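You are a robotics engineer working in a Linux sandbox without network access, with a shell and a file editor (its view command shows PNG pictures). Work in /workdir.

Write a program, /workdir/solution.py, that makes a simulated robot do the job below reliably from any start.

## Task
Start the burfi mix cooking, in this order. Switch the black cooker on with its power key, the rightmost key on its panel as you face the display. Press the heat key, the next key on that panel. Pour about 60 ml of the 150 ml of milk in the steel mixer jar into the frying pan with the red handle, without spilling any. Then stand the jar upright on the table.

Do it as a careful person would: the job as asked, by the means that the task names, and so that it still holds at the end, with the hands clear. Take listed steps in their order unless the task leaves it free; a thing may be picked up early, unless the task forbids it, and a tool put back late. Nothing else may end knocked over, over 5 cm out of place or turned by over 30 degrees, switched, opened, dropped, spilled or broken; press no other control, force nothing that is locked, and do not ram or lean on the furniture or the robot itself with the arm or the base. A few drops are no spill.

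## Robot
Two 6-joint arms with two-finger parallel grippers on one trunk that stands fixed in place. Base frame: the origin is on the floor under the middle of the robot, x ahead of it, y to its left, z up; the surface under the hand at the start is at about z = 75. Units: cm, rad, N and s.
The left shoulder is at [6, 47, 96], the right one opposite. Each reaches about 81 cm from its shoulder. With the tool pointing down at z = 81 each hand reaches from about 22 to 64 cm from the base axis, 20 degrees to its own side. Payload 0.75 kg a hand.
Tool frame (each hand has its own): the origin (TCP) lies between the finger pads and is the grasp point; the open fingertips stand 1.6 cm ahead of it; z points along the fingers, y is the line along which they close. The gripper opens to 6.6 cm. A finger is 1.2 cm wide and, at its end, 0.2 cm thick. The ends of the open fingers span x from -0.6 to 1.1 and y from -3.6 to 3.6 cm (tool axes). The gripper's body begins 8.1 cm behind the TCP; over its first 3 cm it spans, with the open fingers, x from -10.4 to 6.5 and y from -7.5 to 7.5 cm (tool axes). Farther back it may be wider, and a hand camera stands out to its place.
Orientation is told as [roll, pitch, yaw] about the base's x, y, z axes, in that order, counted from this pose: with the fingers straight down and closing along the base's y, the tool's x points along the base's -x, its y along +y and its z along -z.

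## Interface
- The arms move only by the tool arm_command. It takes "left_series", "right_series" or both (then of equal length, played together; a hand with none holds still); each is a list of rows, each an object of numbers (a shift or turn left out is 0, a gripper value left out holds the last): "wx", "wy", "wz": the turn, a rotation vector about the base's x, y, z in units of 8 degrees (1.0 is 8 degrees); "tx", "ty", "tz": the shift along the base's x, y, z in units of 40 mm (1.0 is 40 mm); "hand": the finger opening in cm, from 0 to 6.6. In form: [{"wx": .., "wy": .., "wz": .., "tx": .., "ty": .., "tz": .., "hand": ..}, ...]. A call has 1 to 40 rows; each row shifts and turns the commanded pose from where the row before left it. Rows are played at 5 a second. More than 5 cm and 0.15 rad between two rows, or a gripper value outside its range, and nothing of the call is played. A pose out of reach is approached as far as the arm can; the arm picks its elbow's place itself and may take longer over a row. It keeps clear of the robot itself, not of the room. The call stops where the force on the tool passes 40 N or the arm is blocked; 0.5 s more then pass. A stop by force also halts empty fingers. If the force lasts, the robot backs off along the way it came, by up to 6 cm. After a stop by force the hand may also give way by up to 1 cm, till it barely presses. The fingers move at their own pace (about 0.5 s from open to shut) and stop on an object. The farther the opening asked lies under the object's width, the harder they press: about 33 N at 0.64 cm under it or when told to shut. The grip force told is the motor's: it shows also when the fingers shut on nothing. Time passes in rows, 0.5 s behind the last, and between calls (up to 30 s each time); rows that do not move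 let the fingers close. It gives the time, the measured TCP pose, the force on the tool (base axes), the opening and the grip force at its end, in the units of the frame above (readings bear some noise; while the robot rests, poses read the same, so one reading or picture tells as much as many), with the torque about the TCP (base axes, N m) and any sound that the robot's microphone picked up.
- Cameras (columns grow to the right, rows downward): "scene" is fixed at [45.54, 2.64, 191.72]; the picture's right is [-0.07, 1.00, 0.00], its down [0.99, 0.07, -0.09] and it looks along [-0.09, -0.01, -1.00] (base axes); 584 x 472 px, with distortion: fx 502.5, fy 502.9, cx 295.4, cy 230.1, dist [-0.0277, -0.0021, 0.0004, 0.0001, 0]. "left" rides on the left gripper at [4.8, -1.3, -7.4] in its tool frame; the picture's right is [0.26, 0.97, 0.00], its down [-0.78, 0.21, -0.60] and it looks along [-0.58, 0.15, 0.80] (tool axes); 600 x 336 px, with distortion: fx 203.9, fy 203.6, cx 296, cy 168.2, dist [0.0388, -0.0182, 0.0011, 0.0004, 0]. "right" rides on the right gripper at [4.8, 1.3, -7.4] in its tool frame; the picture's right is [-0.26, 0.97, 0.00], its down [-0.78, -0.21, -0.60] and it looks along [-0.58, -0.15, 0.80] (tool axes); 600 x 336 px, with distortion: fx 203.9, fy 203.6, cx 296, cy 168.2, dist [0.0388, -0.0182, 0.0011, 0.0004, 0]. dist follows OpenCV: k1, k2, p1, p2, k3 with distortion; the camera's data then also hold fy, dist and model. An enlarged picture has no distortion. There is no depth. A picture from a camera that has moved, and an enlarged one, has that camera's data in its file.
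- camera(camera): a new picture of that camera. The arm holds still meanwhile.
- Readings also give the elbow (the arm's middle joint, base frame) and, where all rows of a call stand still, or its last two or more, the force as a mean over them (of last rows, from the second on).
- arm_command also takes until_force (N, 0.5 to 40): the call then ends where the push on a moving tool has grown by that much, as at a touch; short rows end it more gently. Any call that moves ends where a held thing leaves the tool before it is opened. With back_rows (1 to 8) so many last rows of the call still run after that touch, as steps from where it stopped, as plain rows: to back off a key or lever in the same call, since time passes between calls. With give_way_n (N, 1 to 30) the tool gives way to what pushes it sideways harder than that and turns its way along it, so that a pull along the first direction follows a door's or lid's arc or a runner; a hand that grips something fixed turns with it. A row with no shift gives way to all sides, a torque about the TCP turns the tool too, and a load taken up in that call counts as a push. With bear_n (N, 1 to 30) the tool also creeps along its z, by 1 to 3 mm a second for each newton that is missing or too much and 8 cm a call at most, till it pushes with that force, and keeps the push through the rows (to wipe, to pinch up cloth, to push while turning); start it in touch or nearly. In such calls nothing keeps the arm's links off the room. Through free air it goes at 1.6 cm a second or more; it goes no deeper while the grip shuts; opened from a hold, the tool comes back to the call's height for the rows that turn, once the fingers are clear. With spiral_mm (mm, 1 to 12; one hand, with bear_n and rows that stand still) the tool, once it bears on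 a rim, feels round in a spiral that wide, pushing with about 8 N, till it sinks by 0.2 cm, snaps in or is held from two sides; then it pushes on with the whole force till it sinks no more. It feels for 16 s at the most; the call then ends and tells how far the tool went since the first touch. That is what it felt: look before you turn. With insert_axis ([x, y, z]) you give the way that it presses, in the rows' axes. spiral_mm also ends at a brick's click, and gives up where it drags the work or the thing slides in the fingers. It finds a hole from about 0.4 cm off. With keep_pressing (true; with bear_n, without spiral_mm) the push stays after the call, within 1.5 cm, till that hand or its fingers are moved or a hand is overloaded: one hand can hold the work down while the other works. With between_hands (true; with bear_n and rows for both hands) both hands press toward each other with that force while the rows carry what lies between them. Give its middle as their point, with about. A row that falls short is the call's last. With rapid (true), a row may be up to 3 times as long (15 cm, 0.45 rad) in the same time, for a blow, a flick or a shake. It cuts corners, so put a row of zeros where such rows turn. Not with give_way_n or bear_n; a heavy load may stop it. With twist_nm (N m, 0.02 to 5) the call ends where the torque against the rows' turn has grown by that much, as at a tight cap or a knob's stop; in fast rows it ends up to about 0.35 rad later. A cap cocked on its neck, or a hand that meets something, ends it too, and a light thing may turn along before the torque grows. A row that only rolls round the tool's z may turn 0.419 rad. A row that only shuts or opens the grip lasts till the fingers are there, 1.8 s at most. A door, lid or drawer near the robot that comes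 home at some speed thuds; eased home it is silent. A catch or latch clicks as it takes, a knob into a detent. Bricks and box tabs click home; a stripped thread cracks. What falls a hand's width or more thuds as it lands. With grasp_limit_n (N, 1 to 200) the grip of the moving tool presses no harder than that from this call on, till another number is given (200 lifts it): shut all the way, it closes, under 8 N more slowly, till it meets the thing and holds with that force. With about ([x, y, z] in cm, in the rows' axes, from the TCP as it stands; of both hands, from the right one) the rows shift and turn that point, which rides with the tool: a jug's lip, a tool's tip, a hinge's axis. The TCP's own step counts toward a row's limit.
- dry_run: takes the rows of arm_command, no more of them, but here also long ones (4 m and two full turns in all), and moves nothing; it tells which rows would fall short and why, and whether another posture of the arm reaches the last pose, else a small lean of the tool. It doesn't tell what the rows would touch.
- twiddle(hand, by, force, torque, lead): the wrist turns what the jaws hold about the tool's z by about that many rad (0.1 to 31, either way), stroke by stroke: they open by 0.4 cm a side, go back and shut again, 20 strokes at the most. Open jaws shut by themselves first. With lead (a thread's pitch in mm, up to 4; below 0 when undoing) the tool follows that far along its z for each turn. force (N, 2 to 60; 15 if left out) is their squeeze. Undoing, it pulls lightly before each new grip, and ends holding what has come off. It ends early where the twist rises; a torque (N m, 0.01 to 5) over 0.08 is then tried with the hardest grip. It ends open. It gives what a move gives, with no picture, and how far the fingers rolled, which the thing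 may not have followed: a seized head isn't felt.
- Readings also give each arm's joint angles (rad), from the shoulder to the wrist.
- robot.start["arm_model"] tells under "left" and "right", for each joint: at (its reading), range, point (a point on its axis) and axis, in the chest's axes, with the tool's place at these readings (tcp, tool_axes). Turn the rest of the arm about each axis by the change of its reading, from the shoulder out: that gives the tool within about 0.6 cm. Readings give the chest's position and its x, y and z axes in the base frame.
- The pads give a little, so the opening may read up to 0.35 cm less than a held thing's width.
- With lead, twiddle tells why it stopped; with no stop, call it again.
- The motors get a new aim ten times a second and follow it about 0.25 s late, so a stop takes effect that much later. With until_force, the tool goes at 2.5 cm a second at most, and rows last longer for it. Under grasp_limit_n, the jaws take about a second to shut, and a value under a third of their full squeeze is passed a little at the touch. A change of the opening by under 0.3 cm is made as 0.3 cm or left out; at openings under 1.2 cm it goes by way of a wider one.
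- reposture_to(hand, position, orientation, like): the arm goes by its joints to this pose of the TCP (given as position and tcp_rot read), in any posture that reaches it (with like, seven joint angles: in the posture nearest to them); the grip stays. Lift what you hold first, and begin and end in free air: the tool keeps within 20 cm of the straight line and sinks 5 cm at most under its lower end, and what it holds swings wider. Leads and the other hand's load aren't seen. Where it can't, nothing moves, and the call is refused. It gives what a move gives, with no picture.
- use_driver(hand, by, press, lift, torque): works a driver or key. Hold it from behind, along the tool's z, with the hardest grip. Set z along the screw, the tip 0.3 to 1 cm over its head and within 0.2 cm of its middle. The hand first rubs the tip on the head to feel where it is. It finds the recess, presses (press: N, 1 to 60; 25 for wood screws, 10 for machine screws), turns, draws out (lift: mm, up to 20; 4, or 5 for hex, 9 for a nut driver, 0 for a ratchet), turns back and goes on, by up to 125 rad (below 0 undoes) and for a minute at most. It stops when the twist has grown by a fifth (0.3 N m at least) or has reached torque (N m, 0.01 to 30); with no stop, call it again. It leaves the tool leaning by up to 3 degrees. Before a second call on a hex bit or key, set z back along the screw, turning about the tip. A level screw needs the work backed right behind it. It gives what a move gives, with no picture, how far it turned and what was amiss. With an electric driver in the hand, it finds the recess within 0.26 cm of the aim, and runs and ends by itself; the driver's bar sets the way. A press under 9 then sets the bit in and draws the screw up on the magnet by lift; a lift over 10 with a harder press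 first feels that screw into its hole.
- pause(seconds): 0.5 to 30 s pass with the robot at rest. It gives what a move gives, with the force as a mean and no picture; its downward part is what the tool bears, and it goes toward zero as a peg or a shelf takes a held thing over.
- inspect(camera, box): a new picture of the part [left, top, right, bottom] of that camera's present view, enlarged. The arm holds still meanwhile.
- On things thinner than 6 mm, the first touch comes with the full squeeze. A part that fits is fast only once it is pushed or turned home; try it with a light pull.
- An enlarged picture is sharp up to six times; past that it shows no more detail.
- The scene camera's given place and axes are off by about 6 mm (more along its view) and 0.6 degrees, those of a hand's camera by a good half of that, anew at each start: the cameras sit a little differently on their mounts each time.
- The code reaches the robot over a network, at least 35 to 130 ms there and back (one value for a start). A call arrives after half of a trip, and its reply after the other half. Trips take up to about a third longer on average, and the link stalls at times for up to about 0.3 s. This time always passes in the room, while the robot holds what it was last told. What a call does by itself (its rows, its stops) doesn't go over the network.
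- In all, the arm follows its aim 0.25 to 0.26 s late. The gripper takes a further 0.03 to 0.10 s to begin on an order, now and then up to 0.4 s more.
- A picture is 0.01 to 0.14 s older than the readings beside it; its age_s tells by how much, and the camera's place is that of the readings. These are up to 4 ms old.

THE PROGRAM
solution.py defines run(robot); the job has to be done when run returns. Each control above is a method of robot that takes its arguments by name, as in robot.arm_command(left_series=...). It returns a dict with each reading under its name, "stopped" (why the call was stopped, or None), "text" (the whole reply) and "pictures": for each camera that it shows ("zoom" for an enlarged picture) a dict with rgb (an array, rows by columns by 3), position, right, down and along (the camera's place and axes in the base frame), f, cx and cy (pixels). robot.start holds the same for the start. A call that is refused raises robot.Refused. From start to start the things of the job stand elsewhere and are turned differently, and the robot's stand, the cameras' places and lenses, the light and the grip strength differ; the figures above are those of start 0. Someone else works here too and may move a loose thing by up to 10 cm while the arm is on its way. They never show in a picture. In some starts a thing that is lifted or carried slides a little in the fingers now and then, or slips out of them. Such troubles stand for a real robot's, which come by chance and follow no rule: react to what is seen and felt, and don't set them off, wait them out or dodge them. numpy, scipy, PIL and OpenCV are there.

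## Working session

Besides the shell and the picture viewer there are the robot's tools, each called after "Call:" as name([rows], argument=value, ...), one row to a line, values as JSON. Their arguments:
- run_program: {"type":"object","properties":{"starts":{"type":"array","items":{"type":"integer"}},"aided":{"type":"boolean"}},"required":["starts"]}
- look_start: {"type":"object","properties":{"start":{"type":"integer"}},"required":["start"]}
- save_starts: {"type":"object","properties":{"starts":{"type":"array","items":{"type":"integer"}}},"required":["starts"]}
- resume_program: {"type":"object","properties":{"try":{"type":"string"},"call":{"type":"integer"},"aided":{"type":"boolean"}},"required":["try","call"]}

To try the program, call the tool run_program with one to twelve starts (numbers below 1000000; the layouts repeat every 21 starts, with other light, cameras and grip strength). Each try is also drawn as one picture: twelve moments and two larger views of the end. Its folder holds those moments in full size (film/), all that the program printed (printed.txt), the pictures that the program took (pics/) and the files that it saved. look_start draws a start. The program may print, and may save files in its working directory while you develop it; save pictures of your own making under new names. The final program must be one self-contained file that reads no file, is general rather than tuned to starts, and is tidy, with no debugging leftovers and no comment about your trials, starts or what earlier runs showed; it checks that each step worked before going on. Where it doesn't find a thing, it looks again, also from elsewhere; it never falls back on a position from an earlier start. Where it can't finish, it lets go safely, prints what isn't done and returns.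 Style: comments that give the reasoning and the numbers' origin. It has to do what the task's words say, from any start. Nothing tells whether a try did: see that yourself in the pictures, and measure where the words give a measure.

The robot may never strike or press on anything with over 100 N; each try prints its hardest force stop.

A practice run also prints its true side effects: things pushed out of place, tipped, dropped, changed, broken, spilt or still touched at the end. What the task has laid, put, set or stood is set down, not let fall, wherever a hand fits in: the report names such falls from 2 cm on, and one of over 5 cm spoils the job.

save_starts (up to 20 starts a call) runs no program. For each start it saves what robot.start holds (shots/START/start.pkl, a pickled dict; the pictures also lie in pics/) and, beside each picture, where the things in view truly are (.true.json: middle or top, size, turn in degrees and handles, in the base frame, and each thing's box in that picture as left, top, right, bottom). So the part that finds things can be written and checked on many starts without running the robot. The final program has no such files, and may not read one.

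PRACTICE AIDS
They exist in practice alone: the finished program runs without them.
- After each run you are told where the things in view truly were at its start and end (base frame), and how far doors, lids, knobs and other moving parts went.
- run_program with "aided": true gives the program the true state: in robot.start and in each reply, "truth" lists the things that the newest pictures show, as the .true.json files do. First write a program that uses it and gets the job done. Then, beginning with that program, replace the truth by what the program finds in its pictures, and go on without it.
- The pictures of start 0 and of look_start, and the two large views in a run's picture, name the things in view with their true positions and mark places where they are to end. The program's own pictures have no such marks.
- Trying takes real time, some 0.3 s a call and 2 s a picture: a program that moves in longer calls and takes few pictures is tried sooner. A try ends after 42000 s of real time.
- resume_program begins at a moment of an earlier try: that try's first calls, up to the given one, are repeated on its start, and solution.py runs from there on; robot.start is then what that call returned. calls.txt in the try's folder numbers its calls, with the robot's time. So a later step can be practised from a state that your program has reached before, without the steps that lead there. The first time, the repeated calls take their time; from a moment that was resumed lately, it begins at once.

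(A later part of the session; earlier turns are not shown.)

View /workdir/runs/027_start422/film.png

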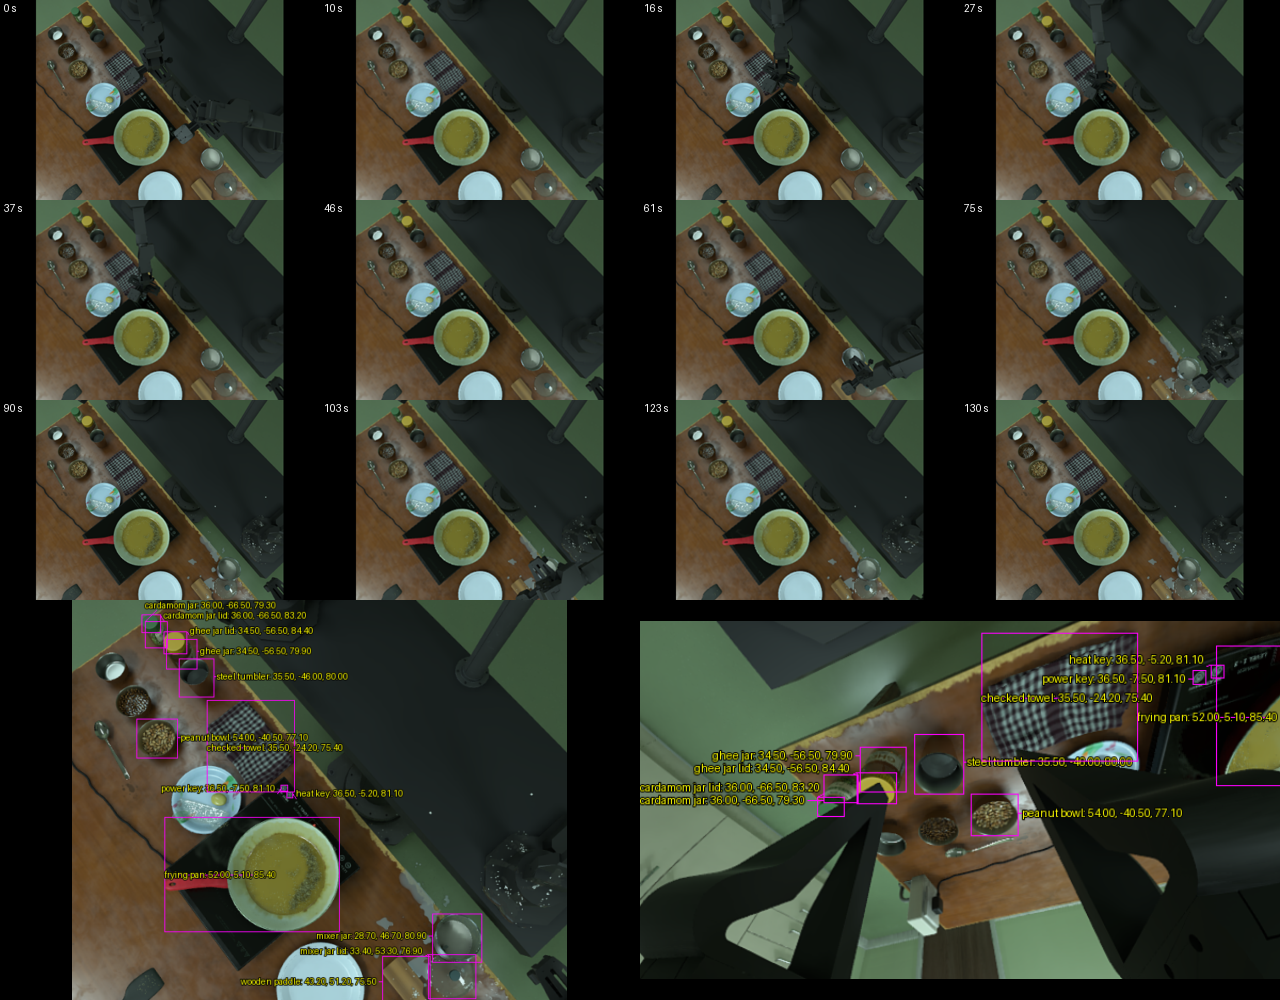

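```bash
cd /workdir; for s in 422 425; do echo == $s; sed -n 45,75p runs/027_start$s/calls.txt | tr '\n' ';'; echo; ls runs/027_start$s/pics | grep png | tr '\n' ' '; echo; done; cat dev/p/g_pour.py
```

```text
== 422
45 51.6 s arm_command;46 51.8 s inspect;47 54.4 s arm_command;48 54.5 s inspect;49 55.7 s arm_command;50 60.6 s arm_command;51 64.5 s arm_command;52 65.5 s arm_command;53 67.5 s arm_command;54 70.0 s arm_command;55 70.1 s camera;56 71.8 s arm_command;57 72.0 s camera;58 72.2 s inspect;59 75.1 s pause;60 75.2 s inspect;61 78.1 s pause;62 78.2 s inspect;63 82.1 s pause;64 82.3 s inspect;65 85.6 s arm_command;66 85.7 s camera;67 85.9 s inspect;68 86.2 s inspect;69 87.5 s arm_command;70 90.3 s arm_command;71 90.5 s camera;72 95.5 s arm_command;73 95.7 s camera;74 98.2 s arm_command;75 98.3 s camera;
000_left.png 000_right.png 000_scene.png 001_left.png 002_right.png 006_left.png 009_right.png 011_scene.png 012_scene.png 013_zoom.png 015_scene.png 017_zoom.png 019_scene.png 020_zoom.png 021_zoom.png 023_zoom.png 028_scene.png 029_zoom.png 031_scene.png 032_zoom.png 033_zoom.png 035_zoom.png 040_scene.png 041_zoom.png 046_scene.png 048_left.png 049_zoom.png 052_zoom.png 054_zoom.png 063_left.png 065_left.png 066_zoom.png 069_zoom.png 071_zoom.png 074_zoom.png 076_left.png 077_zoom.png 078_zoom.png 082_scene.png 085_left.png 087_left.png 090_left.png 092_left.png 093_zoom.png 096_zoom.png 098_zoom.png 101_zoom.png 103_left.png 104_zoom.png 107_left.png 108_zoom.png 
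== 425
45 46.9 s arm_command;46 46.9 s inspect;47 49.4 s arm_command;48 49.5 s inspect;49 50.6 s arm_command;50 55.0 s arm_command;51 58.4 s arm_command;52 59.4 s arm_command;53 62.1 s arm_command;54 65.3 s arm_command;55 65.4 s camera;56 67.6 s arm_command;57 67.7 s camera;58 67.8 s inspect;59 70.2 s arm_command;60 70.3 s camera;61 70.3 s inspect;62 73.0 s arm_command;63 73.0 s camera;64 73.1 s inspect;65 74.2 s arm_command;66 76.4 s arm_command;67 76.5 s camera;68 81.5 s arm_command;69 81.6 s camera;70 83.8 s arm_command;71 83.9 s camera;72 86.1 s arm_command;73 86.2 s camera;74 86.3 s inspect;75 86.5 s inspect;
000_left.png 000_right.png 000_scene.png 001_left.png 002_right.png 006_left.png 009_right.png 010_scene.png 011_scene.png 012_zoom.png 014_scene.png 016_zoom.png 018_scene.png 019_zoom.png 020_zoom.png 022_zoom.png 027_scene.png 028_zoom.png 030_scene.png 031_zoom.png 032_zoom.png 034_zoom.png 039_scene.png 040_zoom.png 045_scene.png 047_left.png 048_zoom.png 051_zoom.png 053_zoom.png 062_left.png 065_left.png 066_zoom.png 068_left.png 069_zoom.png 072_left.png 073_zoom.png 076_scene.png 078_left.png 081_left.png 083_left.png 084_zoom.png 085_zoom.png 086_zoom.png 089_left.png 092_left.png 094_left.png 095_zoom.png 097_left.png 098_zoom.png 101_left.png 102_zoom.png 104_left.png 105_zoom.png 106_zoom.png 109_left.png 110_zoom.png 
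# --------------------------------------------------------------------------------------- jar

# The jar's axes and mouth in the tool's, as it is taken. The pads lie flat on the wall, which
# flares by 5 degrees; 8 degrees of lean toward the camera bring the wrist nearer when pouring.
TAKEN_AXES = turn([np.radians(-5), 0, 0]) @ turn([0, np.radians(-8), 0]) @ TOOL_DOWN
PINCH = np.array([0.2, 0.0, -1.6])          # where the rim passes between the fingers
TAKEN_MOUTH = PINCH - RIM_R * TAKEN_AXES[:, 1]
LIP = level(np.radians(-35))                # jar axes: the side that pours, opposite the camera
VANTAGE = np.array([-5.0, 0.0, 14.0])       # from the mouth: the camera sees it clear of the fingers

SHOULDER = np.array([6.0, 47.0, 96.0])
WRIST = np.array([0.0, 0.0, -20.0])         # tool axes
WRIST_REACH = 54.0                          # farther out, friction alone reads as the 40 N that stop the arm
SAG = 3.7                                   # how far the loaded arm stays below a rising command

# Heights of the jar's lowest point, as commanded.
CARRY_Z = HANDLE_Z + 1.5 + SAG
GAUGE_Z = HANDLE_Z + 2.5
POUR_Z = PAN_Z + 3.5                        # clears the rim in spite of sag; from higher, milk splashes

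CARRY_TILT = 0.15
GAUGE_TILTS = np.radians([24, 20, 16])      # the shoreline shows whole, well below the lip
BRINK = np.radians(9)                       # so far short of brim full, nothing slops over
POUR_RATE = np.radians(12)                  # a second; a trickle would cling to the outside
HELD_BACK = 29.0                            # still above the lip as the jar turns back: 7 mm on 42 square cm


def wrist_of(place, axes):
    """Where the wrist is from the shoulder."""
    return place + axes @ WRIST - SHOULDER


class Jar:
    """The jar as one hand sees, takes, tips and sets it down."""

    def __init__(self, arm):
        self.arm = arm
        self.ml = 150.0                     # the task's figure until it is gauged
        self.stood = None                   # its mouth and axes on the table, base frame
        self.taken = None                   # the tool's axes as it was taken; None unless held
        self.mouth = self.axes = None       # while it is held, in the tool's frame
        self.up = UP                        # true up, in the frame of the readings
        self.has_run = False                # whether it was tipped since it was last taken

    # Standing on the table.

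    def locate(self):
        """Find the standing jar, first where it was last, and gauge its milk."""
        if self.stood:
            if self.inspect(self.stood[0]):
                return
            self.arm.park()
        for view in views_of_worktop(self.arm):
            for guess, score in find_jars(view, *WORKTOP):
                if score > 0.7 and length(guess[:2] - SHOULDER[:2]) < 55 and self.inspect(guess):
                    return
        raise Trouble("the jar wasn't found standing upright on the table")

    def inspect(self, guess):
        """Look at the spot from 20 cm, askew, and measure the jar if it is there or nearby."""
        arm = self.arm
        arm.move(guess + VANTAGE, TOOL_DOWN, 20, [6.6])
        candidates = find_jars(arm.look(), guess, 16)
        for mouth, _ in sorted(candidates, key=lambda c: 0.01 * length(c[0] - guess) - c[1]):
            if length(mouth - guess) > 4:
                guess = mouth
                arm.move(guess + VANTAGE, TOOL_DOWN)
                mouth = find_jars(arm.look(), guess, 5)[0][0]
            if self.gauge(mouth):
                return True
        return False

    def gauge(self, mouth):
        """Measure the jar that stands about there, and its milk. False if none is well in view."""
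        for seconds in (2, 2, 3, 0):
            view = self.arm.look(mouth + 7 * RING)
            mouth, axes, score = fit_rim(view, mouth, np.eye(3), 0.8, 0.05)
            aside = length(mouth + VANTAGE - self.arm.aim[0])
            if score < 1.1 or aside > 5.5 or abs(mouth[2] - TABLE_Z - JAR_H) > 2.5:
                return False                # the jar's rim scores 1.3 and more, a plate's 0.9
            ml, _, score = fit_milk(view, mouth, axes, self.ml, axes[:, 2], 35, 0.01)
            if score > 1.45 or not seconds:
                break
            self.arm.wait(seconds)          # a sloshing shoreline is ragged, and reads low
        if score > 1.15:
            self.stood, self.ml = (mouth, axes), ml
        return score > 1.15

    def follow(self):
        """Measure the standing jar again from near by. False if it is no longer there."""
        view = self.arm.look(self.stood[0] + 6.5 * RING)
        mouth, axes, score = fit_rim(view, *self.stood, 0.6, 0.02)
        there = score > 1.0 and length(mouth - self.stood[0]) < 3
        if there:
            self.stood = mouth, axes
        return there

    def take(self):
        """Pinch the wall and lift the jar. False, with the hand clear, if the pinch fails."""
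        arm = self.arm
        self.has_run = False
        axes = self.stood[1] @ TAKEN_AXES.T
        arm.move(self.stood[0] - axes @ TAKEN_MOUTH + 5.5 * UP, axes, 10)
        for height in (1.0, 0.0):
            if not self.follow():
                break
            place, _ = arm.corrected(self.stood[0] - axes @ TAKEN_MOUTH + height * UP, axes)
            if not arm.play(arm.path(place, axes, 5)):
                break
        else:
            # Shut slowly: a knock on the wall sets the milk sloshing.
            arm.grip(*np.arange(6.0, 1.0, -0.35), 0, 0, 0, 0)
            if 0.1 < arm.read("width") < 1.0:
                place, self.taken = arm.pose()
                self.mouth, self.axes = (self.stood[0] - place) @ self.taken, self.taken.T @ self.stood[1]
                self.up = self.stood[1][:, 2]
                self.carry(arm.aim[0] + (CARRY_Z - TABLE_Z) * UP, arm.aim[1], 8)
                self.check_hold()
                return True
        self.let_go()
        return False

    def let_go(self):
        arm = self.arm
        arm.grip(*np.linspace(np.clip(arm.read("width"), 1.2, 6.6), 6.6, 7))
        self.taken = None
        arm.move(arm.aim[0] + 8 * UP, arm.aim[1], 8)

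    # In the hand.

    def check_hold(self):
        """Measure how the jar sits in the fingers, for it may slide and turn about the pinch."""
        place, axes = self.arm.pose()
        if self.arm.read("width") < 0.1:
            raise Slipped("the jar slipped out of the fingers")
        mouth, frame = place + axes @ self.mouth, axes @ self.axes
        view = self.arm.look(mouth + 5.2 * RING @ frame.T)
        fits = [fit_rim(view, mouth, frame, doubt, lean, hinge=place + axes @ PINCH)
                for doubt, lean in ((0.2, 0.03), (0.5, 0.1))]
        mouth, frame, _ = max(fits, key=lambda fit: fit[2])
        self.mouth, self.axes = (mouth - place) @ axes, axes.T @ frame
        return view, mouth, frame

    def tilt(self):
        return float(np.arccos(self.up @ self.arm.pose()[1] @ self.axes[:, 2]))

    def tipped(self, pan, tilt, height, reach=WRIST_REACH):
        """The command that tips the jar over the pan, or as near to it as the wrist's reach allows.

        The wrist lies beyond the mouth, so the mouth points to the shoulder's side, and the more
        toward it the more room the last joint gains by the tilt. The foot stays 8 cm behind the
        pan's middle: the stream falls in the middle, and what runs down the outside drips within
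        the pan too.
        """
        way = bearing(SHOULDER - pan) - np.radians(64) + 0.35 * tilt
        frame = turn(np.cross(UP, self.up)) @ turn(way * UP) @ turn([0, tilt, 0]) @ turn(-bearing(LIP) * UP)
        axes = frame @ self.axes.T
        # The standing jar showed the readings' error in height; the pan is twice as far out.
        height += 2 * np.clip(self.stood[0][2] - JAR_H - TABLE_Z, -0.7, 1.3) - 0.5
        foot = np.r_[pan[:2], height] - 8.0 * level(way)
        place = foot - frame @ (FOOT_R * LIP - JAR_H * UP) - axes @ self.mouth
        out = wrist_of(place, axes)
        beyond = length(out[:2]) - np.sqrt(reach ** 2 - out[2] ** 2)
        return place - max(beyond, 0) * level(bearing(out)), axes

    def carry(self, place, axes, speed=9):
        self.arm.move(place, axes, speed, pivot=self.mouth - JAR_H / 2 * self.axes[:, 2])

    def find_level(self, pan, reach):
        """The readings are degrees off, so take the level from the milk, once it lies still."""
        for tilt in GAUGE_TILTS:
            self.carry(*self.tipped(pan, tilt, GAUGE_Z, reach))
            self.arm.wait(2)
            _, self.up, score = fit_milk(*self.check_hold(), self.ml, self.up, 1, 0.06)
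            if score > 1.35:                # a still shoreline gives 1.4 and more
                return

    def pour(self, pan, ml):
        """Tip the jar to where it holds that much less, let it run, and right it again."""
        arm = self.arm
        peak, brink = tilt_holding(self.ml - ml - HELD_BACK), tilt_holding(self.ml) - BRINK
        for again in (False, True):
            seen = find_pan(overhead(arm.robot))
            pan = seen[0] if seen else pan
            # With the elbow still, the shoulder only sinks as the jar tips, and so hardly lags.
            reach = length(wrist_of(*self.tipped(pan, peak, POUR_Z)))
            self.carry(*self.tipped(pan, CARRY_TILT, CARRY_Z, reach))
            self.find_level(pan, reach)
            if again or pan_is_at(arm.robot, pan):
                break
            self.carry(*self.above_spot(CARRY_Z - TABLE_Z))     # it was moved: back, for a clear view
        self.carry(*self.tipped(pan, brink, POUR_Z + 1, reach), 6)
        # The wrist's lag stays the same from here on. But most of what the level is off along the
        # arm is the error of the wrist's hinge, which turns out of play as the forearm rolls.
        aim = peak + brink - self.tilt() + 0.75 * self.up @ level(bearing(wrist_of(*arm.pose())))
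        rows = [self.tipped(pan, brink + f * (aim - brink), POUR_Z + max(1 - 2 * f, 0), reach)
                for f in ease(round(5 * (aim - brink) / POUR_RATE))]
        self.ml, self.has_run = self.ml - ml, True
        # On the way back the shoulder reverses, so its command has to lead by the sag at once. The
        # elbow opens meanwhile, for then the two joints' frictions cancel in the force reading.
        back = [self.tipped(pan, aim + f * (CARRY_TILT - aim),
                            np.interp(f, [0, 0.12, 1], [POUR_Z, POUR_Z + SAG, CARRY_Z]),
                            WRIST_REACH + 1.5 * np.sqrt(f)) for f in ease(16) ** 0.7]
        if not arm.play(rows + rows[-1:] * 2 + back):
            self.carry(*back[-1], 7)

    def above_spot(self, height):
        """The tool's pose with the jar upright, that high over where it stood."""
        axes = turn(np.cross(self.taken @ self.axes[:, 2], self.stood[1][:, 2])) @ self.taken
        return self.stood[0] - axes @ self.mouth + height * UP, axes

    def stand(self):
        """Set the jar down where it stood and open the fingers once the table bears it."""
        arm = self.arm
        self.carry(*self.above_spot(CARRY_Z - TABLE_Z), 14)
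        self.check_hold()
        self.carry(*self.above_spot(4), 12)
        self.carry(*arm.corrected(*self.above_spot(1.5)), 5)
        free_lag, free_force = arm.pose()[0][2] - arm.aim[0][2], arm.read("force")[2]
        for _ in range(10):
            arm.play([(arm.aim[0] - 0.5 * UP, arm.aim[1])])
            if arm.pose()[0][2] - arm.aim[0][2] - free_lag > 0.75 or arm.read("force")[2] - free_force > 8:
                break
        self.let_go()
```

```bash
cd /workdir; cat dev/p/h_run.py
```

```text
# --------------------------------------------------------------------------------------- job

def add_milk(jar, pan):
    """Pour, stand the jar and gauge it on the table; again while too little has run out."""
    poured = extra = 0.0
    jar.locate()
    for _ in range(6):
        before = jar.ml
        if before < POUR_ML - poured + 10:
            raise Trouble(f"only {before:.0f} ml are left in the jar")
        try:
            if jar.take():
                jar.pour(pan, POUR_ML - poured + extra)
                jar.stand()
        except Slipped:
            print("The jar slipped out of the fingers; milk may have been spilled.")
            jar.taken = None
            jar.arm.park()
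        jar.locate()
        if jar.has_run:
            poured += before - jar.ml
            if poured > POUR_ML - ENOUGH:
                return poured
            # The readings' share in a shortfall will recur, a slide in the fingers won't.
            extra += min((POUR_ML - ENOUGH - poured) / 3, 4)
    raise Trouble(f"only {poured:.0f} ml have been poured")


def withdraw(jar, arms):
    """Stand the jar if it is still held, and take the hands out of the way."""
    for arm in arms:
        try:
            if arm is jar.arm and jar.taken is not None:
                jar.stand()
            arm.park()
        except (Trouble, arm.robot.Refused) as trouble:
            print(f"The {arm.side} hand couldn't withdraw: {trouble}.")


def run(robot):
    left, right = Arm(robot, "left"), Arm(robot, "right")
    panel, jar = Panel(right), Jar(left)
    to_do = ["switching the cooker on", "pressing the heat key", "pouring the milk and standing the jar"]
    try:
        for arm in (left, right):
            arm.park()
            arm.find_fingers()
        pan = panel.locate()
        for key in (POWER, HEAT):
            panel.press(key)
            to_do.pop(0)
        panel.leave()
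        poured = add_milk(jar, pan)
        print(f"Both keys were pressed, {poured:.0f} ml were poured, and the jar stands upright.")
    except (Trouble, robot.Refused) as trouble:
        withdraw(jar, (left, right))
        print(f"Stopped, because {trouble}. Not done: {', '.join(to_do)}.")
```

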